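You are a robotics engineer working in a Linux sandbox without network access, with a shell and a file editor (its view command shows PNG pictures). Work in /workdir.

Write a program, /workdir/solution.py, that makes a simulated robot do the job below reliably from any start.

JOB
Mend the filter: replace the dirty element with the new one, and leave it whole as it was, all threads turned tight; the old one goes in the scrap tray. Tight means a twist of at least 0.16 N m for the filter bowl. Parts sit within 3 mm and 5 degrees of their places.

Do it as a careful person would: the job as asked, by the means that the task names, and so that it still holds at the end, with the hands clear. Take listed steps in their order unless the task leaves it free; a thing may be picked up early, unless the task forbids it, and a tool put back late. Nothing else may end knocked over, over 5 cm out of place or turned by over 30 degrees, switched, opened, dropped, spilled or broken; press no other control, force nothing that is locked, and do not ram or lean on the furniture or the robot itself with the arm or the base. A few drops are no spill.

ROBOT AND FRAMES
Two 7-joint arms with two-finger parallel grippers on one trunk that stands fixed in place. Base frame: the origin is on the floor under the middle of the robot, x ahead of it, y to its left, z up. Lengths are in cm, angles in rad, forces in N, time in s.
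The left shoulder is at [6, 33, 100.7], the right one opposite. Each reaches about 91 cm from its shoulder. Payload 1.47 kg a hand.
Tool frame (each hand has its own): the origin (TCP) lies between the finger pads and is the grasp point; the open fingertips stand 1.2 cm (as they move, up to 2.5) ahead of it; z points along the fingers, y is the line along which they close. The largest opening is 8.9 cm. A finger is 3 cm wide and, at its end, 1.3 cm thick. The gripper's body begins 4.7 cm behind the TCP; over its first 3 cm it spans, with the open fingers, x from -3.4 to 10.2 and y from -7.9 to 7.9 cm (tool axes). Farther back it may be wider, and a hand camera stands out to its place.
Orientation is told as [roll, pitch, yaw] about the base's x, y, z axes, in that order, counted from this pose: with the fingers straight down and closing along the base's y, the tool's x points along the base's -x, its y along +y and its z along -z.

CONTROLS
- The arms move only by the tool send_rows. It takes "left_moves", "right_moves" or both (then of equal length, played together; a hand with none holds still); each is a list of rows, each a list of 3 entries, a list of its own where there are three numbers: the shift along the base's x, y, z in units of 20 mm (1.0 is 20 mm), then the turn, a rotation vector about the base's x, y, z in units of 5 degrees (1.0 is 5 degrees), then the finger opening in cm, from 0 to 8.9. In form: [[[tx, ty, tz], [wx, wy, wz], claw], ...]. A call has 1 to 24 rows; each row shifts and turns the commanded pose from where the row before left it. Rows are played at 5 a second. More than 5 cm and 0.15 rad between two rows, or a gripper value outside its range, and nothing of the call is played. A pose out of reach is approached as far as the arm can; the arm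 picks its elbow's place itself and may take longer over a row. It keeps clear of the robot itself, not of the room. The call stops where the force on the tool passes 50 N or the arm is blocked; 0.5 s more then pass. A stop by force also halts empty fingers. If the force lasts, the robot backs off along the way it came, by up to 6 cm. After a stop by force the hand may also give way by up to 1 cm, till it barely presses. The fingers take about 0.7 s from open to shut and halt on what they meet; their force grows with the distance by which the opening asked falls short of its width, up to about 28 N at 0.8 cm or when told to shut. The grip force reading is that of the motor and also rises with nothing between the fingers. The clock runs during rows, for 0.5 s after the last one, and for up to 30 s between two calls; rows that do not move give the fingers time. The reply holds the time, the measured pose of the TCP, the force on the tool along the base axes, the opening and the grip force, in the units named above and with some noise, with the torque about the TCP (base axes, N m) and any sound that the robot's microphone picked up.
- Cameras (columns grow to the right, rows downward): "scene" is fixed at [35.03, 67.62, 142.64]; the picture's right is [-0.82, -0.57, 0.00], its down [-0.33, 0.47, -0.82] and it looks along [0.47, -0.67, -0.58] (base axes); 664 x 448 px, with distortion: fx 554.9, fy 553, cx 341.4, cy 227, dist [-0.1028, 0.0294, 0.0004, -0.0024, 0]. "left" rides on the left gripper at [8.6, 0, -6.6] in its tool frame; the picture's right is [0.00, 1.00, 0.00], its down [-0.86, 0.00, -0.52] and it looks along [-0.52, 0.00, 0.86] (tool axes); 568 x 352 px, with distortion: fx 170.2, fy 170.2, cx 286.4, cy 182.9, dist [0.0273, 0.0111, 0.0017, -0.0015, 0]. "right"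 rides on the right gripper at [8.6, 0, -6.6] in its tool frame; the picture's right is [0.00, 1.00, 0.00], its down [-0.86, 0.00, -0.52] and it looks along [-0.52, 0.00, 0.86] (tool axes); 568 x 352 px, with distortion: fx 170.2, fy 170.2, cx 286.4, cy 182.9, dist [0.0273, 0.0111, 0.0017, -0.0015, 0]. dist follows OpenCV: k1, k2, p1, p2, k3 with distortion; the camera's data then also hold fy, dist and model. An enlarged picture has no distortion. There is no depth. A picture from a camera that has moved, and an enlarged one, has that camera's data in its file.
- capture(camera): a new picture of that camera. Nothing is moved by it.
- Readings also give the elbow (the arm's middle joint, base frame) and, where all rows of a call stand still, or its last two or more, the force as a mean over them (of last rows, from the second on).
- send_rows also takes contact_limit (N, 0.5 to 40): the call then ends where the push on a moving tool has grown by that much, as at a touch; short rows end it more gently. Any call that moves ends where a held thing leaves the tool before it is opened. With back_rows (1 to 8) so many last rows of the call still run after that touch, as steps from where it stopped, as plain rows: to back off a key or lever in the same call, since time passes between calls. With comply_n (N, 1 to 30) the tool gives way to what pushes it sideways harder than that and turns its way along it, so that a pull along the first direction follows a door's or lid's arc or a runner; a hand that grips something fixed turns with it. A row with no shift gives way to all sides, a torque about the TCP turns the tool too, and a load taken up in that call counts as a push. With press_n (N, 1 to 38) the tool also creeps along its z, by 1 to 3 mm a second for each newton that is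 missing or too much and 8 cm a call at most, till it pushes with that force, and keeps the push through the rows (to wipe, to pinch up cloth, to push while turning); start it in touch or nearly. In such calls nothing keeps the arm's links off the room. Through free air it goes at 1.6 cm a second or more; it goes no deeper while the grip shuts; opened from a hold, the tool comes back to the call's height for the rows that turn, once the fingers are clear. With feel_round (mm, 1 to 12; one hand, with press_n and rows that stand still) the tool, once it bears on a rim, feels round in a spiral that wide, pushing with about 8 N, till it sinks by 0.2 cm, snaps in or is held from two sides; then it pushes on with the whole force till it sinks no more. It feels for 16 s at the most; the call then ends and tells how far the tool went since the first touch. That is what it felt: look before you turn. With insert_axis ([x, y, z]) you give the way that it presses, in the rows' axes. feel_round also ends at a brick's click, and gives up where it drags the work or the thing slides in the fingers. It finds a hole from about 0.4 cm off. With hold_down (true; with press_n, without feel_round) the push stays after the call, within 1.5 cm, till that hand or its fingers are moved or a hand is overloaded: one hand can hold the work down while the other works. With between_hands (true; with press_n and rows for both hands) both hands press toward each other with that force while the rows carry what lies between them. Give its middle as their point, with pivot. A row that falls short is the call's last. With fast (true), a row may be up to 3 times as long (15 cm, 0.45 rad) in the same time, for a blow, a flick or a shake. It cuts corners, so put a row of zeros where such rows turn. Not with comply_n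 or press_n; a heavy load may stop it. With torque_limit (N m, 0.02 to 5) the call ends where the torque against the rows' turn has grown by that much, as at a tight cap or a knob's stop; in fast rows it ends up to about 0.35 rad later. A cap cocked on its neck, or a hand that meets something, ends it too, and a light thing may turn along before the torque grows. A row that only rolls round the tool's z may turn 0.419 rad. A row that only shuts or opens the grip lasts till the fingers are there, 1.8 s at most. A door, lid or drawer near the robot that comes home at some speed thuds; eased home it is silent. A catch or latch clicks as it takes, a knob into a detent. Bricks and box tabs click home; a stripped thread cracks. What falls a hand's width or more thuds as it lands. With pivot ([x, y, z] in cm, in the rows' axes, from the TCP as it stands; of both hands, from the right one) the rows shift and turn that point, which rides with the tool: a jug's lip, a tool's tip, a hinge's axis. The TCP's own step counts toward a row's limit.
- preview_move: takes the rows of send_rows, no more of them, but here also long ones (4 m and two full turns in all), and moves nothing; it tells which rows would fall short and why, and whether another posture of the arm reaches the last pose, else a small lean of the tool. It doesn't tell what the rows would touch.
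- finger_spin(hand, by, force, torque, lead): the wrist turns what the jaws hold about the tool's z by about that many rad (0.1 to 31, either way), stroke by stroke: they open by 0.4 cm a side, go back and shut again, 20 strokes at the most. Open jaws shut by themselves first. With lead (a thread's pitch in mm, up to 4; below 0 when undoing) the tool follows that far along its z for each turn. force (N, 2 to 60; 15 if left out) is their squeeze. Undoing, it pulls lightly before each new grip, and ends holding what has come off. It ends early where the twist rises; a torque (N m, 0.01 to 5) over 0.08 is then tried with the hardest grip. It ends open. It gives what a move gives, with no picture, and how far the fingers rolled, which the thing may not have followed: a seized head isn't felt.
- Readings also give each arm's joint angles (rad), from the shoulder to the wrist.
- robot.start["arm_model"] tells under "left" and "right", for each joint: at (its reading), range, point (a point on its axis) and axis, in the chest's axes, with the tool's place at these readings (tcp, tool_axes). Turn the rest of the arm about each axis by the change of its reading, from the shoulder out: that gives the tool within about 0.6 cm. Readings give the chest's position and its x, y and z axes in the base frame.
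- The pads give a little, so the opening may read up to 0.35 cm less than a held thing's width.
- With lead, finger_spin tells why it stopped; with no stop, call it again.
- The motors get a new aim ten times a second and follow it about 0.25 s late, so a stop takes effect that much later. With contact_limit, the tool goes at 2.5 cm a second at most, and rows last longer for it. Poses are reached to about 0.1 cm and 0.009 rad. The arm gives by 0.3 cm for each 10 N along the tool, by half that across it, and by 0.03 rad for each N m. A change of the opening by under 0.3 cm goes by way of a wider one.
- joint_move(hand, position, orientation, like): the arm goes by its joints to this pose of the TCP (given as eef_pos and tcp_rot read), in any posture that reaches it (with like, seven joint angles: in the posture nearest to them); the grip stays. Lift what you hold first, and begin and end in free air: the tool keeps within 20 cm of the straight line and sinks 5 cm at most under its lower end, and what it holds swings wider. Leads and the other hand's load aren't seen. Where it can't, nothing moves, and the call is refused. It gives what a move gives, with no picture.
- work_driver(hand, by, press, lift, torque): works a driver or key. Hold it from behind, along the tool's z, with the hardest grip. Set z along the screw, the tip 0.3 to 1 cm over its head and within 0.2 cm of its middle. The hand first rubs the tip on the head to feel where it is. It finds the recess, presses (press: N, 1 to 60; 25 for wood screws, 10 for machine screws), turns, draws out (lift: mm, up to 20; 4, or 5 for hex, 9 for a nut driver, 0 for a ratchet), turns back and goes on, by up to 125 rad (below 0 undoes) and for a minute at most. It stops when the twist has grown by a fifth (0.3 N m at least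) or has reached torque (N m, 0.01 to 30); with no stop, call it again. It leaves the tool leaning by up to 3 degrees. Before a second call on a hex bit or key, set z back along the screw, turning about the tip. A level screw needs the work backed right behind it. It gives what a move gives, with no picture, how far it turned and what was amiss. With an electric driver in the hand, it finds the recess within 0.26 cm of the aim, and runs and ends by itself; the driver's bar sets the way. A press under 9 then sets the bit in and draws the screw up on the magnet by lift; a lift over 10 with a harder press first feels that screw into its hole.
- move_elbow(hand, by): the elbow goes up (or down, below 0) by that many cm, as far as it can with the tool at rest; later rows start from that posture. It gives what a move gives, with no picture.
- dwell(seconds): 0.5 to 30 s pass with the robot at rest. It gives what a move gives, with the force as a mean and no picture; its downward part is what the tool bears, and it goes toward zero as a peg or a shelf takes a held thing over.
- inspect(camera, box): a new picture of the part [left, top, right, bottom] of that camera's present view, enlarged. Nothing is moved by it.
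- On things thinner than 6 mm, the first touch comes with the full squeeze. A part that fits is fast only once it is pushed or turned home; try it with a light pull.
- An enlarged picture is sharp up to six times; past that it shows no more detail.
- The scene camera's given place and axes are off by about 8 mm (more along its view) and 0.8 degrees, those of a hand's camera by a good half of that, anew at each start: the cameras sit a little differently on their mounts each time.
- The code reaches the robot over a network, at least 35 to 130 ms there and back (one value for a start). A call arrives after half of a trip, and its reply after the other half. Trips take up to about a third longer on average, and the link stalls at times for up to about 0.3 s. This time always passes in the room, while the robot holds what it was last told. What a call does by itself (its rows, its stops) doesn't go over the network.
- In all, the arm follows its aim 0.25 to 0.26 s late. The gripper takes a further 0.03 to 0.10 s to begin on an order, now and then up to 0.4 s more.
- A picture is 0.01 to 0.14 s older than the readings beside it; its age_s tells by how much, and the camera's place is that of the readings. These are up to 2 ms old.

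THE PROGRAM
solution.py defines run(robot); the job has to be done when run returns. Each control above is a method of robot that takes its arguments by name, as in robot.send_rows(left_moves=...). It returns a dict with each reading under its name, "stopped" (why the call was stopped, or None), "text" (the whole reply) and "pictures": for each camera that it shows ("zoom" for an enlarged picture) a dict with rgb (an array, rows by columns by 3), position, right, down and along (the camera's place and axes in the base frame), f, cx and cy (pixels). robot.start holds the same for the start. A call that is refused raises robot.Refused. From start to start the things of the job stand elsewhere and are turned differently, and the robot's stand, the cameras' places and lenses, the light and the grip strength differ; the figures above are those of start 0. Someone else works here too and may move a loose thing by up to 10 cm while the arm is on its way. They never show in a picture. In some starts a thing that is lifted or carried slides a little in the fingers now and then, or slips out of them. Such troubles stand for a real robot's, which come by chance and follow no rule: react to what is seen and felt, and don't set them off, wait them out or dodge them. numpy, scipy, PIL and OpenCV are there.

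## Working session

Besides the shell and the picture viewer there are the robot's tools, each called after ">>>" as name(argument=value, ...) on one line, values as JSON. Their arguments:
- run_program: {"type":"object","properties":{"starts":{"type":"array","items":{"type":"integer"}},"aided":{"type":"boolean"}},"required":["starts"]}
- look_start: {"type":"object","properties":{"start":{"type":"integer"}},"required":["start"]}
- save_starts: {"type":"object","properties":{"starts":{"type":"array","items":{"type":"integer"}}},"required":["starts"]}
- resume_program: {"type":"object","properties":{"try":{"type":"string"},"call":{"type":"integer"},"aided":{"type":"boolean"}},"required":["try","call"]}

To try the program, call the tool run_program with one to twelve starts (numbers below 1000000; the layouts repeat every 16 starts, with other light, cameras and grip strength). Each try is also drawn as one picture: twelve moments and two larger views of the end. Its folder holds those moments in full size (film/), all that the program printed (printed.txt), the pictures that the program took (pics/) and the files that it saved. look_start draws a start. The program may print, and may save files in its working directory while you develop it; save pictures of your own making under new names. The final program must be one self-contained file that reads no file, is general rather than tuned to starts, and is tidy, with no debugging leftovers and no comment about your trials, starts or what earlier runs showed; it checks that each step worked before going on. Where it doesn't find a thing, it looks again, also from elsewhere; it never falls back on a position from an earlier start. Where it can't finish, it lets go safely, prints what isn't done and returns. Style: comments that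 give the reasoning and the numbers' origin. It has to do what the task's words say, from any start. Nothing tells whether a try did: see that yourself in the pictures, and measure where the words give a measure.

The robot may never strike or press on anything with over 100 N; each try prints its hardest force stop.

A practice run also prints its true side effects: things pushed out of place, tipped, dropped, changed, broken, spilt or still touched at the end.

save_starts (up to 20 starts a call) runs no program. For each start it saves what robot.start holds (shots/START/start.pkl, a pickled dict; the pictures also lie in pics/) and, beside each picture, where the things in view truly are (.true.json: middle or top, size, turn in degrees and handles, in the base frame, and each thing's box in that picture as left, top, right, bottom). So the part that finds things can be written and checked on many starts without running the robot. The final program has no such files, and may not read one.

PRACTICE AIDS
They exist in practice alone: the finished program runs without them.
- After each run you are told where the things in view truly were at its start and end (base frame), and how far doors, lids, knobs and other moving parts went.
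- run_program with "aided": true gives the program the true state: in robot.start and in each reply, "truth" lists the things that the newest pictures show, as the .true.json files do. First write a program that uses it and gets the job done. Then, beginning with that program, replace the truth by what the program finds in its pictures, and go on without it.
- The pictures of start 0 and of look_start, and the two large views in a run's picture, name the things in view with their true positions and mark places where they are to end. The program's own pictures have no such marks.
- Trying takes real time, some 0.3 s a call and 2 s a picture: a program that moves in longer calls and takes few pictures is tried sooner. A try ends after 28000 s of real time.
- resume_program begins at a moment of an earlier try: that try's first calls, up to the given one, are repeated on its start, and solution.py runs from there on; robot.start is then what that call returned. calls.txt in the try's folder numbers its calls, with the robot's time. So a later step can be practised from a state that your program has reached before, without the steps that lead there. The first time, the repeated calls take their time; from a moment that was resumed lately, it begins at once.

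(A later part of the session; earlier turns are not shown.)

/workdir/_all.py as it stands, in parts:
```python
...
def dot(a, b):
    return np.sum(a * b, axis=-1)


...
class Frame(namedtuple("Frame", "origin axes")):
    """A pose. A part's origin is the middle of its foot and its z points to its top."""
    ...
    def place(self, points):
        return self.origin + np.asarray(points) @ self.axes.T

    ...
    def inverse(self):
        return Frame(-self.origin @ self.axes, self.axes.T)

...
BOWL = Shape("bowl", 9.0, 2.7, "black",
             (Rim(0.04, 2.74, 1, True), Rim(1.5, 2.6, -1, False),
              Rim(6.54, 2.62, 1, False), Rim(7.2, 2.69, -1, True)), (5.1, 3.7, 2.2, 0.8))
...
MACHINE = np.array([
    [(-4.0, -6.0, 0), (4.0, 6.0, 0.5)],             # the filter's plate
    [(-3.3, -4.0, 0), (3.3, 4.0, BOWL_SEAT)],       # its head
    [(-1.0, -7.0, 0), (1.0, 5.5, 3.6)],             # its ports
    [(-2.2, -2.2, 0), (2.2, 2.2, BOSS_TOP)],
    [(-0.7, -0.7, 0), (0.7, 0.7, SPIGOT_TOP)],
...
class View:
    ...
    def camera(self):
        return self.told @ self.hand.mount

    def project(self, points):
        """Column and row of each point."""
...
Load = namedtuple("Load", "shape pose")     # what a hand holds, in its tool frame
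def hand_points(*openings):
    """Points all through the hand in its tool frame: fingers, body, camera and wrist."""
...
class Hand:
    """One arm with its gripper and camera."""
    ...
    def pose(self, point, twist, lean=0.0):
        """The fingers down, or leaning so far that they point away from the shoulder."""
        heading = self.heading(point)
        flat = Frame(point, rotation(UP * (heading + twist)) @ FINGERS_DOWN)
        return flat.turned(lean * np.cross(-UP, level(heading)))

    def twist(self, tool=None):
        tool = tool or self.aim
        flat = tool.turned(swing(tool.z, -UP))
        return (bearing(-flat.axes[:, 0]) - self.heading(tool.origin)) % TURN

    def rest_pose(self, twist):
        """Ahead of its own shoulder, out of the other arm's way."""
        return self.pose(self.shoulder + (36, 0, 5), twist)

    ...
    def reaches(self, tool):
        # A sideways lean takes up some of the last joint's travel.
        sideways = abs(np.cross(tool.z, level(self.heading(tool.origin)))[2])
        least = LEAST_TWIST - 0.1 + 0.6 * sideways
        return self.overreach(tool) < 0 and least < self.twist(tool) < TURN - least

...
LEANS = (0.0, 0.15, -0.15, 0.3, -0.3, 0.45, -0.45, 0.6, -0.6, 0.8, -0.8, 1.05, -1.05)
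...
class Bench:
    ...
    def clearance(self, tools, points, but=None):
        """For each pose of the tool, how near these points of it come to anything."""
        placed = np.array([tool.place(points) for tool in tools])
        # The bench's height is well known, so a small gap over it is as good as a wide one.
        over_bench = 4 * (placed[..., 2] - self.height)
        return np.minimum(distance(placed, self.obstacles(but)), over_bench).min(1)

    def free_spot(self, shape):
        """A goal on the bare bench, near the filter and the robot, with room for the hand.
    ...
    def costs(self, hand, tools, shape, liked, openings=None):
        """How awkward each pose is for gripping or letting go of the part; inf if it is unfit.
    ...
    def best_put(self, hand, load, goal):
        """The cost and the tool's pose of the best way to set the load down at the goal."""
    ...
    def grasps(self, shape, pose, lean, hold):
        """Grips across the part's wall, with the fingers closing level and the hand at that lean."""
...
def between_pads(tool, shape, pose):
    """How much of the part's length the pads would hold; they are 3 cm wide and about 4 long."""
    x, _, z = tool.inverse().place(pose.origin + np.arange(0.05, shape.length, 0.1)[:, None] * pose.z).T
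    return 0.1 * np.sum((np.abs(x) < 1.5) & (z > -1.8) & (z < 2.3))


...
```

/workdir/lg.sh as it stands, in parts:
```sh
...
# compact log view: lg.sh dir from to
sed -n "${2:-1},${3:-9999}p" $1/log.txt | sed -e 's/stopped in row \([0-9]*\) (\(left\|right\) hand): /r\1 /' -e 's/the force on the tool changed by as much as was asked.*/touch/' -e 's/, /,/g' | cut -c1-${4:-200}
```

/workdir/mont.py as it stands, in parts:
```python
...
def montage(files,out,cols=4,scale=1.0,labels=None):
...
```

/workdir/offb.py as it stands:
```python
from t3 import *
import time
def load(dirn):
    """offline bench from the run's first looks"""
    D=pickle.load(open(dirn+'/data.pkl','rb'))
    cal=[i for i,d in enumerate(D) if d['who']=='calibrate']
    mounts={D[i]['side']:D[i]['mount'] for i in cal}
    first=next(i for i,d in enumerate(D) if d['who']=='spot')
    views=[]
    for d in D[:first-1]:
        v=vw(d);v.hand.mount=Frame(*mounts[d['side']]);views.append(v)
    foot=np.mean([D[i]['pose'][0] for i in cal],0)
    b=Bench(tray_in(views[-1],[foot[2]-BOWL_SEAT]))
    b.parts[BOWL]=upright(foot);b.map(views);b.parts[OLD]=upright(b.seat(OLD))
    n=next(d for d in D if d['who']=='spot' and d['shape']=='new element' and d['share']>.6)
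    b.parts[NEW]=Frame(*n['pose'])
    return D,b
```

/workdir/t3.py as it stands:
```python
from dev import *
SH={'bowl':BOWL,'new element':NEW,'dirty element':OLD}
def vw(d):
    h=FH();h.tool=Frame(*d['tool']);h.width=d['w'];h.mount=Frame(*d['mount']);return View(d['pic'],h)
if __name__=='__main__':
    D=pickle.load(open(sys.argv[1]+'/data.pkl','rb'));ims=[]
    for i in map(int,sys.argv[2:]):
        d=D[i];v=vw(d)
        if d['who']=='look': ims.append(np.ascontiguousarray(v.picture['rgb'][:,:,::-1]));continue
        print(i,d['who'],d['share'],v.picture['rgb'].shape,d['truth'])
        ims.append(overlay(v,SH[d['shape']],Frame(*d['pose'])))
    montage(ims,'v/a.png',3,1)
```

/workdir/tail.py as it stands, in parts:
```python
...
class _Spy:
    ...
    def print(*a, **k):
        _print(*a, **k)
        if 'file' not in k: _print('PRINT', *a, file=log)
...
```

```bash
cd /workdir && for s in 46; do echo "=== $s"; awk '/^DROP/{f=1} f' runs/021_start$s/log.txt | sed -e 's/stopped in row \([0-9]*\) (\(left\|right\) hand): /r\1 /' -e 's/the force on the tool changed by as much as was asked.*/touch/' -e 's/, /,/g' | cut -c1-190 | grep -v "share 0\.[0-3]" | head -90 ; done
```

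```text
=== 46
DROP take_bowl_off row 15 of 18
89 143.0 l put/travel/move 20 [61.71,-7.29,91.69] [0.0,0.001,-2.672] F [0.6,0.4,0.2] Tz 0.03 w 0.03 q [0.862,0.424,1.429,0.937]  >> heard: thud
PRINT the bowl has left the fingers
90 144.3 l persist/recover/set_fingers 3 [61.71,-7.29,91.68] [0.0,0.001,-2.672] F [-0.5,0.5,-0.8] Tz 0.02 w 0.97 q [0.862,0.424,1.429,0.937]  
91 148.2 l persist/recover/probe 8 [61.83,-7.31,99.75] [0.038,0.019,-2.67] F [0.0,0.0,-0.2] Tz 0.02 w 0.97 q [0.777,0.414,1.625,0.984]  
92 149.9 l persist/recover/set_fingers 3 [61.83,-7.32,99.85] [0.04,0.019,-2.67] F [0.9,0.5,0.5] Tz 0.03 w 8.83 q [0.777,0.414,1.623,0.984]  
   FIT 29 spot bowl left share 0.69 [61.64,-14.42,76.89] tilt 90.0 err [-0.06,0.08,0.19] (90,56.0) 
   FIT 31 spot dirty element left share 0.96 [68.36,4.15,82.19] tilt 0.5 err [-0.14,0.15,0.19] (0,-90.0) 
   FIT 37 spot new element left share 0.51 [68.59,4.8,81.66] tilt 165.2 err [3.49,-17.7,5.16] (0,-65.0) 
   FIT 38 spot new element left share 0.99 [68.33,4.36,81.42] tilt 0.2 err [3.23,-18.14,4.92] (0,-65.0) 
   FIT 40 spot new element left share 0.58 [68.06,4.82,81.68] tilt 163.5 err [2.96,-17.68,5.18] (0,-65.0) 
   FIT 47 spot new element left share 0.51 [68.59,4.8,81.66] tilt 165.2 err [3.49,-17.7,5.16] (0,-65.0) 
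   FIT 48 spot new element left share 0.81 [68.32,4.47,80.94] tilt 0.5 err [3.22,-18.03,4.44] (0,-65.0) 
   FIT 50 spot new element left share 0.59 [68.06,4.82,81.68] tilt 163.6 err [2.96,-17.68,5.18] (0,-65.0) 
126 184.9 l find/travel/move 24 [64.59,18.34,99.88] [-0.007,-0.007,0.703] F [0.4,0.2,0.1] Tz 0.0 w 8.83 q [0.365,0.072,1.33,-2.236]  
127 186.2 l find/travel/move 4 [65.05,22.59,99.99] [0.0,-0.005,0.225] F [0.4,0.8,-0.1] Tz 0.02 w 8.83 q [0.286,0.063,1.333,-2.779]  
128 187.1 l find/travel/move 2 [65.06,22.57,94.1] [0.001,0.0,0.227] F [0.2,0.2,0.5] Tz 0.04 w 8.83 q [0.281,0.063,1.185,-2.777]  
   FIT 54 spot new element left share 0.94 [64.97,22.5,76.64] tilt 0.0 err [-0.13,-0.0,0.14] (0,-65.0) 
132 191.9 l pick_up/take/set_fingers 3 [65.07,22.56,94.14] [0.001,-0.002,0.227] F [0.0,0.7,0.6] Tz -0.04 w 7.17 q [0.281,0.063,1.183,-2.777]  
133 196.8 l take/travel/move 21 [58.79,-12.05,94.21] [-0.003,-0.003,2.537] F [0.7,0.1,1.2] Tz 0.0 w 7.17 q [0.815,0.276,1.553,0.024]  
134 198.7 l take/travel/move 3 [58.69,-12.31,82.94] [-0.002,-0.004,2.534] F [0.0,-0.5,0.7] Tz 0.0 w 7.17 q [0.892,0.325,1.234,-0.028]  
   FIT 56 spot bowl left share 0.90 [61.6,-14.5,76.67] tilt 91.0 err [-0.1,0.0,-0.03] (90,56.0) 
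138 200.8 l take/travel/move 1 [58.67,-12.29,82.82] [-0.004,-0.019,2.541] F [0.2,0.3,-0.7] Tz 0.01 w 7.17 q [0.883,0.323,1.267,-0.016]  
139 202.2 l take/travel/move 1 [58.69,-12.29,82.65] [-0.002,-0.018,2.541] F [-0.1,0.4,0.3] Tz -0.01 w 7.17 q [0.883,0.325,1.26,-0.017]  
140 205.2 l pick_up/take/probe 12 [58.59,-12.25,77.01] [-0.002,-0.019,2.541] F [-0.4,0.5,-0.1] Tz -0.01 w 7.17 q [0.883,0.332,1.15,-0.024]  
   FIT 58 spot bowl left share 0.73 [61.43,-14.52,76.16] tilt 99.9 err [-0.27,-0.02,-0.54] (90,56.0) 
144 208.0 l take/grip/set_fingers 3 [58.6,-12.26,77.06] [-0.002,-0.019,2.542] F [-0.8,-0.1,-0.1] Tz -0.03 w 5.31 q [0.883,0.33,1.152,-0.024]  
145 209.3 l pick_up/take/probe 4 [58.57,-12.26,78.97] [-0.004,-0.019,2.542] F [-0.5,-0.8,-0.1] Tz 0.01 w 5.31 q [0.883,0.323,1.183,-0.021]  
146 211.3 l put/travel/move 3 [58.73,-12.43,84.67] [-0.002,-0.017,2.541] F [1.0,-0.7,-0.1] Tz 0.0 w 5.31 q [0.867,0.3,1.309,-0.003]  
147 214.9 l put/travel/move 15 [60.63,-11.38,84.62] [0.019,0.142,-1.834] F [-0.3,0.5,-0.1] Tz -0.02 w 5.31 q [0.909,0.414,1.459,1.901]  
148 215.6 l put/travel/move 1 [60.76,-11.44,83.3] [0.016,0.145,-1.836] F [-0.7,-0.6,1.0] Tz -0.01 w 5.31 q [0.899,0.414,1.454,1.906]  
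   FIT 60 check_load bowl left share 0.55 [61.75,-7.8,83.08] tilt 90.4 err [-0.05,-0.1,-0.22] (81,165.0) 
      INHAND true [3.85,0.05,0.41] was [3.63,-0.0,0.83] tool tilt 8.5
152 217.7 l carry/put/move 1 [60.61,-11.49,82.97] [0.014,0.147,-1.836] F [0.4,0.0,-0.4] Tz 0.02 w 5.31 q [0.909,0.414,1.44,1.904]  
153 220.3 l carry/put/probe 10 [60.56,-11.57,78.11] [0.014,0.147,-1.836] F [-0.7,0.3,-0.4] Tz 0.02 w 5.31 q [0.953,0.503,1.347,1.88]  
154 222.1 l carry/put/probe 9 [60.61,-11.5,77.14] [0.013,0.147,-1.836] F [0.4,-0.9,-0.5] Tz 0.0 w 5.31 q [0.949,0.501,1.333,1.881] STOP r6 touch
155 223.4 l put/let_go/set_fingers 3 [60.61,-11.5,77.13] [0.013,0.147,-1.836] F [-0.5,-1.4,-0.2] Tz 0.03 w 7.19 q [0.949,0.501,1.333,1.881]  
156 224.4 l put/let_go/move 2 [60.54,-11.48,83.28] [0.014,0.145,-1.836] F [-0.3,-0.2,-0.9] Tz 0.03 w 7.19 q [0.927,0.473,1.454,1.888]  
   FIT 62 spot bowl left share 0.87 [62.69,-7.9,76.79] tilt 90.0 err [-0.01,0.1,0.09] (90,164.0) 
160 230.5 l pick_up/take/set_fingers 3 [60.54,-11.41,83.27] [0.012,0.147,-1.836] F [0.7,1.0,0.7] Tz -0.02 w 7.19 q [0.925,0.473,1.454,1.888]  
161 231.6 l take/travel/move 2 [61.64,-11.35,83.29] [0.002,0.003,-1.838] F [0.3,0.2,0.7] Tz -0.06 w 7.19 q [0.89,0.552,1.367,1.806]  
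162 232.3 l take/travel/move 1 [61.68,-11.36,82.78] [0.004,0.003,-1.838] F [-0.4,-0.2,-0.2] Tz 0.01 w 7.19 q [0.892,0.552,1.356,1.805]  
   FIT 64 spot bowl left share 0.86 [62.68,-7.88,76.8] tilt 90.0 err [-0.02,0.12,0.1] (90,164.0) 
166 234.5 l take/travel/move 1 [61.67,-11.34,82.77] [0.004,0.003,-1.838] F [-0.6,0.3,-0.2] Tz 0.01 w 7.19 q [0.894,0.552,1.354,1.805]  
167 235.2 l take/travel/move 1 [61.6,-11.44,82.65] [0.004,0.003,-1.838] F [-0.1,0.1,0.2] Tz -0.02 w 7.19 q [0.895,0.552,1.351,1.806]  
168 238.2 l pick_up/take/probe 12 [61.77,-11.43,76.89] [0.004,0.003,-1.838] F [0.3,0.3,1.2] Tz 0.02 w 7.19 q [0.897,0.564,1.246,1.794]  
   FIT 66 spot bowl left share 0.69 [62.69,-7.87,76.73] tilt 90.0 err [-0.01,0.13,0.03] (90,164.0) 
172 241.1 l take/grip/set_fingers 3 [61.76,-11.41,76.82] [0.0,-0.003,-1.838] F [0.1,0.5,-0.6] Tz 0.02 w 5.4 q [0.892,0.565,1.248,1.791]  
173 242.5 l pick_up/take/probe 4 [61.66,-11.35,78.87] [0.0,-0.003,-1.838] F [-0.5,0.3,-0.9] Tz 0.02 w 5.4 q [0.894,0.557,1.276,1.792]  
174 243.7 l put/travel/move 2 [61.56,-11.34,82.86] [0.0,-0.003,-1.838] F [-0.2,-1.0,-1.1] Tz 0.01 w 5.4 q [0.885,0.536,1.349,1.806]  
175 244.6 l put/travel/move 1 [60.49,-11.39,82.96] [0.0,-0.005,-1.829] F [-0.7,0.4,-0.7] Tz -0.01 w 5.4 q [0.939,0.536,1.3,1.799]  
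   FIT 68 check_load bowl left share 0.62 [61.39,-7.96,82.79] tilt 90.4 err [-0.01,0.14,0.09] (91,164.0) 
      INHAND true [3.46,0.05,0.21] was [3.66,-0.0,0.08] tool tilt 0.3
179 246.8 l carry/put/move 1 [60.5,-11.35,82.78] [0.004,0.004,-1.829] F [0.0,1.1,-0.9] Tz -0.03 w 5.4 q [0.942,0.532,1.297,1.803]  
180 249.3 l carry/put/probe 10 [60.39,-11.37,78.01] [0.002,0.002,-1.829] F [1.0,-0.1,-0.4] Tz -0.01 w 5.4 q [0.946,0.545,1.206,1.792]  
181 251.4 l carry/put/probe 9 [60.59,-11.51,76.83] [0.0,0.003,-1.829] F [-0.5,-0.4,1.4] Tz 0.03 w 5.4 q [0.949,0.585,1.21,1.784] STOP r8 touch
182 252.8 l put/let_go/set_fingers 3 [60.58,-11.36,76.82] [0.0,0.003,-1.829] F [0.2,-0.3,0.0] Tz -0.01 w 7.16 q [0.953,0.586,1.204,1.78]  
183 253.7 l put/let_go/move 2 [60.58,-11.42,82.7] [0.002,0.003,-1.827] F [0.0,-0.1,-0.9] Tz 0.04 w 7.16 q [0.942,0.552,1.311,1.801]  
   FIT 70 spot bowl left share 0.89 [61.36,-7.97,76.76] tilt 90.0 err [-0.04,0.13,0.06] (90,164.0) 
187 261.4 l pick_up/take/set_fingers 3 [60.56,-11.47,82.73] [0.0,0.003,-1.829] F [0.4,0.6,-0.5] Tz 0.05 w 7.16 q [0.941,0.552,1.312,1.801]  
188 262.1 l take/travel/move 1 [60.51,-11.57,82.61] [0.0,0.003,-1.829] F [-0.3,0.0,0.2] Tz 0.03 w 7.16 q [0.942,0.552,1.311,1.803]  
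189 262.9 l take/travel/move 1 [60.35,-11.56,82.61] [0.0,0.003,-1.829] F [-0.3,0.4,-0.1] Tz 0.0 w 7.16 q [0.949,0.552,1.304,1.801]  
   FIT 72 spot bowl left share 0.88 [61.35,-7.98,76.76] tilt 90.0 err [-0.05,0.12,0.06] (90,164.0) 
193 265.0 l take/travel/move 1 [60.37,-11.54,82.61] [0.0,0.003,-1.829] F [0.1,-0.3,-0.4] Tz 0.03 w 7.16 q [0.949,0.552,1.304,1.801]  
194 265.7 l take/travel/move 1 [60.29,-11.47,82.58] [0.0,0.003,-1.829] F [-1.1,-0.3,0.4] Tz 0.0 w 7.16 q [0.955,0.552,1.299,1.798]  
195 268.7 l pick_up/take/probe 12 [60.24,-11.47,76.83] [0.0,0.003,-1.829] F [0.9,0.4,0.5] Tz -0.02 w 7.16 q [0.956,0.567,1.19,1.785]  
   FIT 74 spot bowl left share 0.65 [61.4,-7.94,76.77] tilt 90.0 err [0.0,0.16,0.07] (90,164.0) 
199 271.6 l take/grip/set_fingers 3 [60.25,-11.46,76.84] [0.0,0.004,-1.838] F [0.3,-0.4,-0.7] Tz -0.02 w 5.39 q [0.956,0.565,1.19,1.778]  
200 272.9 l pick_up/take/probe 4 [60.16,-11.54,78.82] [0.002,0.002,-1.838] F [-0.7,-0.5,-0.3] Tz 0.0 w 5.39 q [0.958,0.555,1.22,1.784]  
201 273.9 l put/travel/move 2 [60.19,-11.46,82.86] [0.002,0.004,-1.836] F [-0.5,0.0,-1.1] Tz 0.01 w 5.39 q [0.949,0.531,1.295,1.796]  
202 274.7 l put/travel/move 1 [60.36,-11.4,82.75] [0.0,0.002,-1.836] F [-0.2,-0.9,-0.7] Tz -0.01 w 5.39 q [0.942,0.532,1.299,1.796]  
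   FIT 76 check_load bowl left share 0.47 [61.41,-7.91,82.61] tilt 90.2 err [-0.09,0.09,0.01] (91,161.0) 
      INHAND true [3.59,0.22,0.19] was [3.7,0.0,0.09] tool tilt 0.1
206 278.7 l carry/put/probe 10 [60.37,-11.33,78.02] [0.0,0.002,-1.838] F [0.1,0.1,-0.5] Tz -0.01 w 5.39 q [0.946,0.545,1.204,1.782]  
207 280.6 l carry/put/probe 9 [60.46,-11.36,76.86] [0.0,0.002,-1.836] F [0.4,0.2,0.3] Tz -0.02 w 5.39 q [0.941,0.546,1.19,1.784] STOP r7 touch
208 282.0 l put/let_go/set_fingers 3 [60.47,-11.36,76.86] [0.0,0.002,-1.836] F [0.4,0.4,1.2] Tz 0.0 w 7.15 q [0.941,0.546,1.19,1.784]  
209 283.8 l put/let_go/move 2 [60.28,-11.25,82.58] [0.0,0.002,-1.836] F [0.4,0.0,-0.3] Tz -0.01 w 7.15 q [0.942,0.515,1.281,1.796]  
   FIT 78 spot bowl left share 0.86 [61.56,-7.76,76.76] tilt 90.0 err [-0.04,0.14,0.16] (91,161.0) 
213 292.6 l pick_up/take/set_fingers 3 [60.29,-11.24,82.67] [0.0,0.002,-1.836] F [0.6,0.1,-0.1] Tz -0.03 w 7.21 q [0.942,0.513,1.283,1.796]  
214 293.5 l take/travel/move 1 [60.35,-11.17,82.58] [0.002,0.004,-1.88] F [-0.3,0.1,1.2] Tz -0.01 w 7.17 q [0.937,0.508,1.281,1.756]  
215 294.2 l take/travel/move 1 [60.41,-11.25,82.59] [0.0,0.003,-1.878] F [0.0,-0.1,0.8] Tz -0.02 w 7.17 q [0.934,0.508,1.286,1.759]  
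   FIT 80 spot bowl left share 0.85 [61.59,-7.72,76.83] tilt 90.0 err [-0.01,0.18,0.23] (91,161.0) 
219 296.4 l take/travel/move 1 [60.41,-11.26,82.6] [0.0,0.003,-1.878] F [-0.2,0.2,0.1] Tz -0.01 w 7.17 q [0.934,0.508,1.286,1.759]  
220 297.2 l take/travel/move 1 [60.41,-11.26,82.6] [0.0,0.003,-1.878] F [-1.1,0.5,-0.4] Tz -0.01 w 7.17 q [0.934,0.508,1.286,1.759]  
221 300.1 l pick_up/take/probe 12 [60.46,-11.16,76.83] [0.0,0.003,-1.878] F [0.5,0.6,0.1] Tz 0.0 w 7.23 q [0.932,0.522,1.18,1.747]  
   FIT 82 spot bowl left share 0.62 [61.61,-7.71,76.78] tilt 90.0 err [0.01,0.19,0.18] (91,161.0) 
225 303.0 l take/grip/set_fingers 3 [60.44,-11.19,76.85] [0.0,0.003,-1.878] F [-0.1,0.5,-0.1] Tz 0.0 w 5.35 q [0.934,0.522,1.178,1.747]  
226 304.4 l pick_up/take/probe 4 [60.5,-11.2,78.77] [0.0,0.003,-1.878] F [-1.1,-0.2,-1.0] Tz -0.01 w 5.35 q [0.932,0.511,1.213,1.751]  
227 305.4 l put/travel/move 2 [60.42,-11.23,82.62] [0.0,0.003,-1.878] F [0.1,0.4,-0.7] Tz 0.04 w 5.35 q [0.927,0.49,1.283,1.765]  
228 306.2 l put/travel/move 1 [60.5,-11.44,82.68] [0.0,0.002,-1.834] F [-0.3,-0.3,-0.4] Tz -0.02 w 5.35 q [0.922,0.496,1.297,1.812]  
```

```bash
cd /workdir && for s in 38 33; do echo "=== $s"; awk '/^PRINT done: take the bowl/{f=1} f' runs/021_start$s/log.txt | sed -e 's/stopped in row \([0-9]*\) (\(left\|right\) hand): /r\1 /' -e 's/the force on the tool changed by as much as was asked.*/touch/' -e 's/, /,/g' | cut -c1-330 | grep -v "share 0\.[0-3]" | tail -22 ; done
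```

```text
=== 38
PRINT done: take the bowl off
130 199.3 l pick_up/take/set_fingers 3 [59.61,14.62,88.17] [-0.012,-0.775,-2.109] F [-0.2,-0.1,-0.2] Tz -0.01 w 4.82 q [2.691,0.199,1.339,1.148]  
131 200.3 l take/travel/move 1 [59.67,14.49,88.29] [-0.012,-0.775,-2.11] F [0.0,-0.1,0.3] Tz 0.02 w 4.82 q [2.695,0.199,1.34,1.15]  
132 202.6 l take/travel/move 8 [68.5,4.24,88.3] [0.003,0.124,-2.353] F [0.4,-0.8,-0.2] Tz 0.01 w 4.82 q [3.063,-1.314,1.602,1.676]  >> left hand out of reach,approached as far as the arm can: row 8 (row 8: joint 1 at its end (1 is at the shoulder); short by 0.3 cm and 0.017 rad)
   FIT 43 spot dirty element left share 0.98 [68.51,4.03,82.04] tilt 0.3 err [0.01,0.03,0.04] (0,-90.0) 
136 204.8 l take/travel/move 1 [68.31,4.31,88.41] [0.005,0.124,-2.351] F [0.2,-0.5,0.0] Tz 0.0 w 4.82 q [3.051,-1.311,1.599,1.684]  
137 205.5 l take/travel/move 1 [68.35,4.34,88.34] [0.005,0.124,-2.351] F [-0.4,0.1,0.9] Tz 0.01 w 4.82 q [3.053,-1.311,1.599,1.684]  
138 207.6 l pick_up/take/probe 8 [68.3,4.4,84.7] [0.005,0.124,-2.351] F [-0.7,0.6,-0.2] Tz 0.0 w 4.82 q [3.026,-1.335,1.539,1.71]  
   FIT 45 spot dirty element left share 0.98 [68.5,4.06,82.11] tilt 0.5 err [-0.0,0.06,0.11] (0,-90.0) 
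142 210.7 l take/grip/set_fingers 3 [68.43,4.18,84.93] [0.007,0.124,-2.353] F [2.9,-4.8,0.6] Tz -0.02 w 3.0 q [3.039,-1.335,1.543,1.705]  
143 212.2 l pick_up/take/probe 4 [68.3,4.24,86.79] [0.002,0.127,-2.353] F [1.0,-0.5,0.3] Tz -0.02 w 3.0 q [3.047,-1.319,1.576,1.695]  
144 213.4 l put/travel/move 1 [68.38,4.38,88.25] [0.002,0.126,-2.351] F [0.8,0.6,0.5] Tz -0.02 w 3.0 q [3.056,-1.307,1.599,1.681]  
DROP scrap_old_element row 9 of 15
145 214.3 l put/travel/move 14 [67.83,3.1,88.27] [0.0,0.119,-2.447] F [-0.8,0.8,-0.5] Tz -0.03 w 3.0 q [3.06,-1.445,1.667,1.616]  >> left hand out of reach,approached as far as the arm can: row 2 (row 2: joint 1 at its end (1 is at the shoulder); short by 0.8 cm and 0.052 rad)
PRINT the left hand did not get where it was sent
146 215.2 l persist/recover/probe 8 [67.84,3.19,88.91] [0.0,0.119,-2.447] F [-0.5,0.8,0.5] Tz 0.04 w 3.0 q [3.063,-1.438,1.676,1.611]  >> left hand out of reach,approached as far as the arm can: row 1 (row 1: joint 1 at its end (1 is at the shoulder); short by 0.4 cm and 0.0 rad)
PRINT stopped,as the left hand did not get where it was sent. Not done: put the dirty element in the scrap tray; fit the new element; screw the bowl on tight
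147 217.1 l _run_code/withdraw/probe 24 [67.87,3.24,86.46] [0.002,0.119,-2.447] F [-0.2,0.0,0.8] Tz -0.02 w 3.0 q [3.042,-1.45,1.635,1.628] STOP r7 touch
148 218.4 l withdraw/let_go/set_fingers 3 [67.87,3.24,86.46] [0.002,0.119,-2.438] F [-0.4,0.1,1.3] Tz -0.02 w 4.92 q [3.044,-1.45,1.637,1.637]  
149 219.2 l withdraw/let_go/move 1 [67.94,3.42,89.45] [0.0,0.119,-2.437] F [0.0,1.4,-0.5] Tz 0.02 w 4.92 q [3.067,-1.426,1.681,1.613]  >> left hand out of reach,approached as far as the arm can: row 1 (row 1: joint 1 at its end (1 is at the shoulder); short by 0.5 cm and 0.0 rad)
150 220.0 l park/travel/move 5 [67.9,3.4,90.12] [0.002,0.119,-2.438] F [-0.2,0.2,0.6] Tz 0.05 w 4.92 q [3.07,-1.421,1.689,1.607]  >> left hand out of reach,approached as far as the arm can: row 1 (row 1: joint 1 at its end (1 is at the shoulder); short by 2.8 cm and 0.0 rad)
PRINT the hands are not clear,as the left hand did not get where it was sent
=== 33
   FIT 63 spot dirty element left share 0.97 [68.35,14.12,82.03] tilt 0.3 err [-0.15,0.12,0.03] (0,-90.0) 
164 252.0 l take/travel/move 1 [68.45,14.0,88.0] [-0.003,0.0,1.572] F [1.1,1.0,-0.3] Tz 0.02 w 4.89 q [0.347,0.054,1.152,-1.302]  
165 252.8 l take/travel/move 1 [68.28,14.04,88.02] [-0.003,0.0,1.572] F [-0.7,0.0,1.3] Tz -0.01 w 4.89 q [0.347,0.052,1.148,-1.302]  
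166 255.6 l pick_up/take/probe 11 [68.2,14.09,82.69] [-0.002,0.0,1.572] F [0.5,-0.6,-0.5] Tz 0.0 w 4.89 q [0.342,0.052,1.03,-1.302]  
   FIT 65 spot dirty element left share 1.00 [68.36,14.09,82.12] tilt 0.4 err [-0.14,0.09,0.12] (0,-90.0) 
170 258.6 l take/grip/set_fingers 3 [68.4,14.12,82.85] [-0.014,0.0,1.574] F [4.2,-0.6,0.3] Tz -0.02 w 3.06 q [0.344,0.052,1.016,-1.3]  
171 260.0 l pick_up/take/probe 4 [68.28,14.07,84.89] [-0.009,0.0,1.574] F [0.0,1.1,-0.3] Tz -0.01 w 3.06 q [0.368,0.077,1.068,-1.314]  
172 261.5 l put/travel/move 2 [68.36,14.17,87.8] [-0.009,0.0,1.574] F [-0.6,0.0,0.3] Tz 0.02 w 3.06 q [0.363,0.072,1.134,-1.312]  
DROP scrap_old_element row 4 of 12
173 264.8 l put/travel/move 9 [64.5,1.04,87.86] [-0.007,0.0,0.911] F [0.6,-0.5,0.1] Tz 0.0 w 0.0 q [0.461,-0.045,1.183,-1.709]  >> heard: thud
PRINT the dirty element has left the fingers
174 266.2 l persist/recover/set_fingers 3 [64.5,1.04,87.86] [-0.007,0.0,0.911] F [-0.1,-0.4,-0.9] Tz 0.03 w 0.99 q [0.461,-0.045,1.183,-1.709]  
175 270.0 l persist/recover/probe 8 [64.42,0.99,95.93] [-0.007,0.0,0.909] F [0.5,0.2,0.1] Tz -0.04 w 0.99 q [0.463,-0.049,1.396,-1.709]  
176 271.8 l persist/recover/set_fingers 3 [64.44,1.02,95.88] [-0.007,0.0,0.911] F [0.1,-0.4,-0.3] Tz -0.03 w 8.87 q [0.463,-0.049,1.396,-1.709]  
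   FIT 68 spot dirty element left share 0.96 [69.85,25.44,76.69] tilt 0.2 err [2.35,23.24,0.19] (0,-126.0) 
   FIT 69 spot dirty element left share 0.93 [67.43,2.19,76.75] tilt 0.5 err [-0.07,-0.01,0.25] (0,-126.0) 
   FIT 71 spot bowl left share 0.86 [59.79,4.04,78.68] tilt 0.0 err [-0.11,0.04,0.18] (0,170.0) 
   FIT 73 spot new element left share 0.94 [69.83,25.4,76.72] tilt 0.0 err [0.03,0.1,0.22] (0,-150.0) 
PRINT stopped,as the dirty element is where the fingers cannot get at it. Not done: put the dirty element in the scrap tray; fit the new element; screw the bowl on tight
188 288.0 l park/travel/move 3 [64.56,0.9,105.66] [-0.067,-0.009,0.911] F [0.3,-0.6,-0.2] Tz -0.01 w 8.87 q [0.471,-0.058,1.644,-1.712]  
189 290.6 l park/travel/move 10 [41.74,33.01,105.49] [-0.002,0.005,1.409] F [0.3,0.9,-0.1] Tz 0.03 w 8.87 q [0.188,-0.059,1.365,-1.676]  
190 292.8 l withdraw/park/unfold 0 [42.02,33.02,105.71] [-0.002,0.001,0.401] F [-0.5,-0.3,-0.1] Tz 0.0 w 8.87 q [0.175,-0.054,1.37,-2.688]  
```

```bash
cd /workdir && cat >> offb.py <<'EOF'
class FR:
    def __init__(s):
        s.start=pickle.load(open(sorted(glob.glob('shots/*/start.pkl'))[0],'rb'))
def hands():
    r=FR();H=[Hand(r,'left'),Hand(r,'right')]
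    for h in H: h.aim=h.tool=h.rest_pose(h.plain)
    return H
EOF
cat > t15.py <<'EOF'
from offb import *
D,b=load('runs/021_start46');H=hands()
b.parts[BOWL]=pose=Frame(*D[70]['pose']);print(pose.origin,pose.z)
g=b.free_spot(BOWL);print(g, b.tray.origin, b.machine.origin)
for h in H:
  for lean in LEANS:
    for hold in BOWL.holds:
        tools=b.grasps(BOWL,pose,lean,hold)
        if not tools: continue
        c=b.costs(h,tools,BOWL,math.pi)
        for t,cc in zip(tools,c):
            if abs(lean)>.4 and dot(t.z,pose.z)<0: print(h.side,lean,hold,t.origin,t.z,'tw %.2f'%h.twist(t),'reach',h.reaches(t),'gap %.1f'%b.clearance([t],hand_points(7.2,5.4),BOWL)[0],'c %.1f'%cc,'pads %.1f'%between_pads(t,BOWL,pose),'put %.1f'%b.best_put(h,Load(BOWL,t.inverse()@pose),g)[0] if cc<99 else '')
EOF
python3 t15.py
```

```text
[ 60.19 -12.31  76.76] [ 0.26  0.97 -0.  ]
Goal(point=array([61.49, -7.96, 74.01]), hover=6.0, lying=8.0, slack=2.5, lean=1.15, entry=0.0, yaw=None) [ 62.92 -25.2   74.01] [68.49  4.04 74.01]
left 0.45 5.1 [61.52 -7.39 77.29] [-0.11 -0.42 -0.9 ] tw 1.94 reach True gap -0.0 c inf pads 3.3 
left 0.45 3.7 [61.16 -8.74 77.29] [-0.11 -0.42 -0.9 ] tw 1.96 reach True gap -0.0 c inf pads 3.3 
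left -0.45 5.1 [61.52 -7.39 77.29] [-0.11 -0.42 -0.9 ] tw 5.08 reach True gap -1.4 c inf pads 3.3 
left -0.45 3.7 [61.16 -8.74 77.29] [-0.11 -0.42 -0.9 ] tw 5.10 reach True gap -1.3 c inf pads 3.3 
left 0.6 5.1 [61.52 -7.39 77.33] [-0.15 -0.55 -0.83] tw 1.94 reach True gap -0.3 c inf pads 3.6 
left -0.6 5.1 [61.52 -7.39 77.33] [-0.15 -0.55 -0.83] tw 5.08 reach True gap -1.7 c inf pads 3.6 
left 0.8 5.1 [61.52 -7.39 77.3 ] [-0.19 -0.69 -0.7 ] tw 1.94 reach True gap -0.8 c inf pads 4.3 
left -0.8 5.1 [61.52 -7.39 77.3 ] [-0.19 -0.69 -0.7 ] tw 5.08 reach True gap -3.0 c inf pads 4.3 
left 1.05 5.1 [61.52 -7.39 77.12] [-0.23 -0.84 -0.5 ] tw 1.94 reach True gap -0.9 c inf pads 4.7 
left -1.05 5.1 [61.52 -7.39 77.12] [-0.23 -0.84 -0.5 ] tw 5.08 reach True gap -13.6 c inf pads 4.7 
right 0.45 5.1 [61.52 -7.39 77.29] [-0.11 -0.42 -0.9 ] tw 0.87 reach True gap -0.0 c inf pads 3.3 
right 0.45 3.7 [61.16 -8.74 77.29] [-0.11 -0.42 -0.9 ] tw 0.89 reach True gap -0.0 c inf pads 3.3 
right -0.45 5.1 [61.52 -7.39 77.29] [-0.11 -0.42 -0.9 ] tw 4.02 reach True gap -1.4 c inf pads 3.3 
right -0.45 3.7 [61.16 -8.74 77.29] [-0.11 -0.42 -0.9 ] tw 4.03 reach True gap -1.3 c inf pads 3.3 
right 0.6 5.1 [61.52 -7.39 77.33] [-0.15 -0.55 -0.83] tw 0.87 reach True gap -0.3 c inf pads 3.6 
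right -0.6 5.1 [61.52 -7.39 77.33] [-0.15 -0.55 -0.83] tw 4.02 reach True gap -1.7 c inf pads 3.6 
right 0.8 5.1 [61.52 -7.39 77.3 ] [-0.19 -0.69 -0.7 ] tw 0.87 reach False gap -0.8 c inf pads 4.3 
right -0.8 5.1 [61.52 -7.39 77.3 ] [-0.19 -0.69 -0.7 ] tw 4.02 reach False gap -3.0 c inf pads 4.3 
right 1.05 5.1 [61.52 -7.39 77.12] [-0.23 -0.84 -0.5 ] tw 0.87 reach False gap -0.9 c inf pads 4.7 
right -1.05 5.1 [61.52 -7.39 77.12] [-0.23 -0.84 -0.5 ] tw 4.02 reach False gap -13.6 c inf pads 4.7 
```

```bash
cd /workdir && awk '/^DROP/{f=1} f' runs/021_start38/log.txt | grep -v FIT | sed -e 's/ F \[.*\] Tz.* q / q /' | cut -c1-150 | head -34; grep -n "" runs/021_start38/calls.txt | sed -n 125,134p | cut -c1-150; cp solution.py /tmp/sol_dev.py; cat > solution.py <<'EOF'
def run(robot):
    def show(r): print(r['clock'], r['left_eef_pos'], r['left_tcp_rot'], r['left_joint angles'], r['left_elbow'], r['stopped'], [x for x in r['text'].split('\n') if not x.startswith(('clock','left_','right_','chest'))])
    show(robot.start)
    for by in (40, 40, -5):
        show(robot.move_elbow(hand='left', by=by))
EOF
```

```text
DROP take_bowl_off row 4 of 6
86 139.8 l put/travel/move 9 [59.51, 13.96, 91.79] [0.004, -0.002, -1.447] q [1.107, 0.485, 1.152, 1.723]  >> heard: thud
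PRINT the bowl has left the fingers
87 141.2 l persist/recover/set_fingers 3 [59.51, 13.97, 91.79] [0.004, -0.002, -1.447] q [1.107, 0.485, 1.152, 1.723]  
88 144.9 l persist/recover/probe 8 [59.47, 13.99, 99.85] [0.004, -0.002, -1.447] q [1.1, 0.407, 1.339, 1.777]  
89 146.7 l persist/recover/set_fingers 3 [59.47, 13.99, 99.82] [0.004, -0.002, -1.447] q [1.1, 0.407, 1.339, 1.777]  
103 158.6 l pick_up/take/set_fingers 3 [59.47, 13.99, 99.82] [0.004, -0.002, -1.447] q [1.1, 0.407, 1.339, 1.777]  
104 163.6 l take/travel/move 22 [55.72, 15.71, 99.8] [0.002, 0.796, 2.595] q [1.3, -0.293, 0.035, -0.075]  
105 165.2 l take/travel/move 5 [55.53, 15.74, 83.35] [0.005, 0.805, 2.592] q [2.573, 0.038, -0.515, -0.503]  
109 167.3 l take/travel/move 1 [55.46, 15.61, 83.23] [0.005, 0.803, 2.593] q [2.587, 0.051, -0.52, -0.504]  
110 168.1 l take/travel/move 1 [55.57, 15.65, 83.25] [0.003, 0.803, 2.593] q [2.585, 0.049, -0.518, -0.506]  
111 171.0 l pick_up/take/probe 12 [55.85, 15.64, 77.36] [0.005, 0.803, 2.592] q [2.726, 0.04, -0.663, -0.597]  
115 173.8 l take/grip/set_fingers 3 [55.82, 15.62, 77.37] [0.005, 0.803, 2.592] q [2.724, 0.04, -0.665, -0.597]  
116 175.1 l pick_up/take/probe 4 [55.66, 15.7, 79.28] [0.005, 0.803, 2.592] q [2.686, 0.047, -0.62, -0.572]  
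117 176.4 l put/travel/move 3 [55.59, 15.69, 85.08] [0.005, 0.801, 2.594] q [2.512, 0.023, -0.459, -0.459]  
118 180.9 l put/travel/move 20 [59.71, 14.45, 85.14] [-0.005, -0.771, -2.114] q [2.71, 0.192, 1.281, 1.117]  
      INHAND true [-0.01, -0.0, 1.01] was [0.01, -0.0, 0.78] tool tilt 44.0
122 183.2 l carry/put/move 1 [59.78, 14.42, 85.36] [-0.012, -0.775, -2.11] q [2.712, 0.192, 1.293, 1.122]  
123 185.7 l carry/put/probe 10 [59.69, 14.4, 80.44] [-0.012, -0.775, -2.11] q [2.721, 0.154, 1.215, 1.094]  
124 187.8 l carry/put/probe 9 [59.72, 14.43, 79.24] [-0.012, -0.775, -2.11] q [2.737, 0.161, 1.201, 1.079] STOP stopped in row 7 (left hand): the forc
125 189.3 l put/let_go/set_fingers 3 [59.72, 14.42, 79.23] [-0.012, -0.775, -2.108] q [2.737, 0.161, 1.201, 1.079]  
126 190.4 l put/let_go/move 3 [59.59, 14.65, 88.16] [-0.014, -0.773, -2.108] q [2.691, 0.199, 1.337, 1.148]  
PRINT done: take the bowl off
130 199.3 l pick_up/take/set_fingers 3 [59.61, 14.62, 88.17] [-0.012, -0.775, -2.109] q [2.691, 0.199, 1.339, 1.148]  
131 200.3 l take/travel/move 1 [59.67, 14.49, 88.29] [-0.012, -0.775, -2.11] q [2.695, 0.199, 1.34, 1.15]  
132 202.6 l take/travel/move 8 [68.5, 4.24, 88.3] [0.003, 0.124, -2.353] q [3.063, -1.314, 1.602, 1.676]  >> left hand out of reach, approached as far
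136 204.8 l take/travel/move 1 [68.31, 4.31, 88.41] [0.005, 0.124, -2.351] q [3.051, -1.311, 1.599, 1.684]  
137 205.5 l take/travel/move 1 [68.35, 4.34, 88.34] [0.005, 0.124, -2.351] q [3.053, -1.311, 1.599, 1.684]  
138 207.6 l pick_up/take/probe 8 [68.3, 4.4, 84.7] [0.005, 0.124, -2.351] q [3.026, -1.335, 1.539, 1.71]  
142 210.7 l take/grip/set_fingers 3 [68.43, 4.18, 84.93] [0.007, 0.124, -2.353] q [3.039, -1.335, 1.543, 1.705]  
143 212.2 l pick_up/take/probe 4 [68.3, 4.24, 86.79] [0.002, 0.127, -2.353] q [3.047, -1.319, 1.576, 1.695]  
144 213.4 l put/travel/move 1 [68.38, 4.38, 88.25] [0.002, 0.126, -2.351] q [3.056, -1.307, 1.599, 1.681]  
DROP scrap_old_element row 9 of 15
145 214.3 l put/travel/move 14 [67.83, 3.1, 88.27] [0.0, 0.119, -2.447] q [3.06, -1.445, 1.667, 1.616]  >> left hand out of reach, approached as far a
125:125 189.3 s send_rows
126:126 190.4 s send_rows
127:127 191.5 s dwell
128:128 191.5 s capture
129:129 191.6 s inspect
130:130 199.3 s send_rows
131:131 200.3 s send_rows
132:132 202.6 s send_rows
133:133 203.7 s dwell
134:134 203.7 s capture
```

>>> resume_program(try="runs/021_start38", call=132)

```text
start 38: the program ran to its end; ended at 203 s after 3 calls; force stops 0; side effects: filter bowl on the floor; filter bowl was dropped, not set down; picture: runs/022_start38/film.png
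truly, at the start (base frame, cm): element middle [70.6, 14.0, 76.5], turned 18.0 degrees; filter bowl middle [68.5, 4.0, 83.0], turned -90.0 degrees; dirty element middle [68.5, 4.0, 82.0], turned -90.0 degrees; filter scrap top [61.9, -14.6, 74.4], turned -113.0 degrees; scrap tray middle [61.9, -14.6, 75.7], turned -113.0 degrees
truly, at the end (base frame, cm): element middle [70.6, 14.0, 76.5], turned 18.0 degrees; filter bowl middle [-6.2, 57.1, 2.7], turned 25.0 degrees; dirty element middle [68.5, 4.0, 82.0], turned -90.0 degrees; filter scrap top [61.9, -14.6, 74.4], turned -113.0 degrees; scrap tray middle [61.9, -14.6, 75.7], turned -113.0 degrees; leaflet middle [99.9, 19.6, 87.3], turned -100.0 degrees
200.6 [68.99, 4.42, 87.42] [0.002, 0.148, -2.346] [3.063, -1.33, -1.634, 0.988, -1.484, 1.669, 1.693] [34.85, 30.1, 107.5] None ["left joints allow a turn about the tool's z of: [4.712, -1.222]"]
201.5 [68.77, 4.16, 87.4] [-0.002, 0.152, -2.351] [3.068, -1.326, -1.639, 0.988, -1.482, 1.67, 1.695] [34.8, 29.89, 107.55] None ['left hand out of reach, approached as far as the arm can: row 1']
202.3 [68.77, 4.15, 87.41] [-0.002, 0.152, -2.351] [3.068, -1.326, -1.639, 0.988, -1.48, 1.67, 1.693] [34.8, 29.89, 107.55] None ['left hand out of reach, approached as far as the arm can: row 1']
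203.4 [68.76, 4.16, 87.4] [-0.002, 0.152, -2.351] [3.067, -1.337, -1.618, 0.991, -1.501, 1.679, 1.696] [34.66, 30.03, 107.5] None ['left hand out of reach, approached as far as the arm can: row 1']
```

```bash
cd /workdir && python3 sumr.py 'runs/021*' 'runs/019*' | sed -e 's/load .* q0/q0/' | cut -c1-260; for s in 34 36 37 43; do echo == $s; grep -v FIT runs/021_start$s/log.txt | awk -F'q \\[' '{split($2,a,","); if (a[1]>1.7||a[1]<-1.7) print}' | sed -e 's/ F \[.*\] Tz.* q / q /' | cut -c1-130 | awk 'NR%4==1' | head -20; done
```

```text
019_start33 spots 21 miss 0 lowest hit 0.62 top miss 0.00 q0 0.9 q6 2.75 F 5 Tz 0.40 []
019_start35 spots 207 miss 188 lowest hit 0.62 top miss 0.50 q0 1.0 q6 2.81 F 4 Tz 0.06 ['87:travel/move the held thing left the tool; ', 'the bowl has left the fingers', 'stopped, as the bowl could not be put in its place. Not done: take the bowl off; put']
019_start36 spots 21 miss 0 lowest hit 0.68 top miss 0.00 q0 0.9 q6 2.75 F 5 Tz 0.31 []
019_start37 spots 21 miss 0 lowest hit 0.62 top miss 0.00 q0 0.9 q6 2.75 F 6 Tz 0.29 ['161:carry/put it sank and bears again, or is']
019_start39 spots 21 miss 0 lowest hit 0.60 top miss 0.00 q0 0.9 q6 2.75 F 6 Tz 0.27 ['167:carry/put it sank and bears again, or is']
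019_start40 spots 23 miss 1 lowest hit 0.65 top miss 0.00 q0 0.9 q6 2.81 F 7 Tz 0.28 ['171:carry/put it sank and bears again, or is']
019_start44 spots 21 miss 0 lowest hit 0.57 top miss 0.00 q0 0.9 q6 2.75 F 11 Tz 0.28 ['159:>> the left tool went since the first touch: [0.06']
019_start45 spots 21 miss 0 lowest hit 0.65 top miss 0.00 q0 0.9 q6 2.76 F 4 Tz 0.28 ['164:carry/put it sank and bears again, or is']
019_start46 spots 21 miss 0 lowest hit 0.65 top miss 0.00 q0 0.9 q6 2.75 F 6 Tz 0.30 ['168:carry/put it sank and bears again, or is']
019_start47 spots 50 miss 49 lowest hit 0.51 top miss 0.40 q0 0.7 q6 2.76 F 28 Tz 0.05 ['stopped, as the left camera does not show the bowl from enough sides. Not done: find', 'the hands are not clear, as the left hand did not get where it was sent']
019_start48 spots 24 miss 0 lowest hit 0.65 top miss 0.00 q0 0.9 q6 2.75 F 4 Tz 0.28 ['the new element has left the fingers']
019_start49 spots 21 miss 0 lowest hit 0.65 top miss 0.00 q0 0.9 q6 2.75 F 5 Tz 0.27 []
021_start32 spots 142 miss 124 lowest hit 0.51 top miss 0.50 q0 1.1 q6 2.81 F 3 Tz 0.05 ['87:>> heard: thud', 'the bowl has left the fingers', 'stopped, as the bowl is where the fingers cannot get at it. Not done: take the bowl ']
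021_start33 spots 45 miss 23 lowest hit 0.62 top miss 0.32 q0 1.5 q6 2.80 F 4 Tz 0.05 ['88:>> heard: thud', 'the bowl has left the fingers', '173:>> heard: thud', 'the dirty element has left the fingers', 'stopped, as the dirty element is where the fingers can
021_start34 spots 78 miss 47 lowest hit 0.65 top miss 0.43 q0 1.1 q6 2.75 F 6 Tz 0.29 ['118:>> heard: thud', 'the dirty element has left the fingers', 'the new element has left the fingers']
021_start35 spots 36 miss 17 lowest hit 0.55 top miss 0.44 q0 1.0 q6 2.79 F 4 Tz 0.05 ['88:>> heard: thud, thud, thud', 'the bowl has left the fingers', 'stopped, as the bowl is where the fingers cannot get at it. Not done: take the bowl ']
021_start36 spots 81 miss 45 lowest hit 0.51 top miss 0.48 q0 1.3 q6 2.78 F 10 Tz 0.31 ['the dirty element has left the fingers', '167:drag/probe the force on the tool changed ', '223:>> heard: thud', 'the new element has left the fingers', '292:>> the left to
021_start37 spots 37 miss 3 lowest hit 0.62 top miss 0.13 q0 2.0 q6 2.75 F 8 Tz 0.31 ['the dirty element has left the fingers', 'the new element has left the fingers']
021_start38 spots 22 miss 4 lowest hit 0.60 top miss 0.24 q0 3.1 q6 2.75 F 6 Tz 0.05 ['86:>> heard: thud', 'the bowl has left the fingers', '132:>> left hand out of reach, approached as far as th', '145:>> left hand out of reach, approached as far as th', 'the
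021_start39 spots 174 miss 164 lowest hit 0.65 top miss 0.47 q0 1.1 q6 2.84 F 6 Tz 0.05 ['96:>> heard: thud, thud, thud', 'the bowl has left the fingers', 'stopped, as the bowl was not found. Not done: take the bowl off; put the dirty eleme']
021_start43 spots 78 miss 42 lowest hit 0.65 top miss 0.43 q0 1.0 q6 2.94 F 6 Tz 0.25 ['the bowl has left the fingers', '118:drag/probe the force on the tool changed ', '145:travel/move the held thing left the tool; ', 'the bowl has left the fingers', '269:>> 
021_start45 spots 193 miss 180 lowest hit 0.56 top miss 0.47 q0 1.1 q6 2.77 F 3 Tz 0.07 ['86:>> heard: thud', 'the bowl has left the fingers', 'stopped, as the bowl was not found. Not done: take the bowl off; put the dirty eleme']
021_start46 spots 60 miss 17 lowest hit 0.51 top miss 0.31 q0 1.0 q6 2.78 F 6 Tz 0.06 ['89:>> heard: thud', 'the bowl has left the fingers', 'stopped, as the bowl could not be put in its place. Not done: take the bowl off; put']
021_start47 spots 130 miss 112 lowest hit 0.51 top miss 0.48 q0 0.9 q6 2.75 F 5 Tz 0.04 ['95:>> heard: thud', 'the bowl has left the fingers', 'stopped, as the bowl is where the fingers cannot get at it. Not done: take the bowl ']
== 34
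== 36
== 37
222 334.4 l take/travel/move 8 [55.63, 3.18, 82.37] [0.0, 1.056, -2.882] q [1.934, 0.461, 0.037, 1.105]  
232 343.1 l take/grip/set_fingers 3 [55.52, 3.1, 77.21] [-0.007, 1.054, -2.88] q [1.897, 0.499, 0.016, 1.178]  
== 43
```

```bash
cd /workdir && cat > t16.py <<'EOF'
from offb import *
D,b=load('runs/021_start33')
ims=[]
for i,d in enumerate(D):
    if d['who']=='look' and d['clock']>270 and len(ims)<1 or d['who']=='look' and len(ims)==1 and d['clock']>276:
        v=vw(d)
        # plan view at the hose's height
        s=0.04;X,Y=np.meshgrid(np.arange(-6,18,s),np.arange(8,-20,-s))
        P=b.machine.place(np.stack([X,Y,np.full_like(X,2.7)],-1))
        u,w=v.project(P);im=cv2.remap(v.picture['rgb'][:,:,::-1].copy(),u.astype('f4'),w.astype('f4'),cv2.INTER_CUBIC)
        im=cv2.convertScaleAbs(im,alpha=1.6)
        for x in range(-6,18,2): cv2.line(im,(int((x+6)/s),0),(int((x+6)/s),12),(0,255,255));cv2.putText(im,str(x),(int((x+6)/s),24),0,.4,(0,255,255))
        for y in range(-20,8,2): cv2.line(im,(0,int((8-y)/s)),(12,int((8-y)/s)),(0,255,255));cv2.putText(im,str(y),(14,int((8-y)/s)),0,.4,(0,255,255))
        for lo,hi in MACHINE[:-1]: cv2.rectangle(im,(int((lo[0]+6)/s),int((8-lo[1])/s)),(int((hi[0]+6)/s),int((8-hi[1])/s)),(0,255,0))
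        ims.append(im);print(i,v.camera.origin-b.machine.origin)
        if len(ims)==1:
            D,b=load('runs/020_start33');v=vw(D[52]);P=b.machine.place(np.stack([X,Y,np.full_like(X,2.7)],-1))
            u,w=v.project(P);im2=cv2.convertScaleAbs(cv2.remap(v.picture['rgb'][:,:,::-1].copy(),u.astype('f4'),w.astype('f4'),cv2.INTER_CUBIC),alpha=1.6)
            for lo,hi in MACHINE[:-1]: cv2.rectangle(im2,(int((lo[0]+6)/s),int((8-lo[1])/s)),(int((hi[0]+6)/s),int((8-hi[1])/s)),(0,255,0))
            ims.append(im2);print(v.camera.origin-b.machine.origin);break
montage(ims,'v/a.png',2,1)
EOF
python3 t16.py
```

```text
66 [ -9.69 -19.89  27.81]
[  2.34 -13.88  25.92]
```

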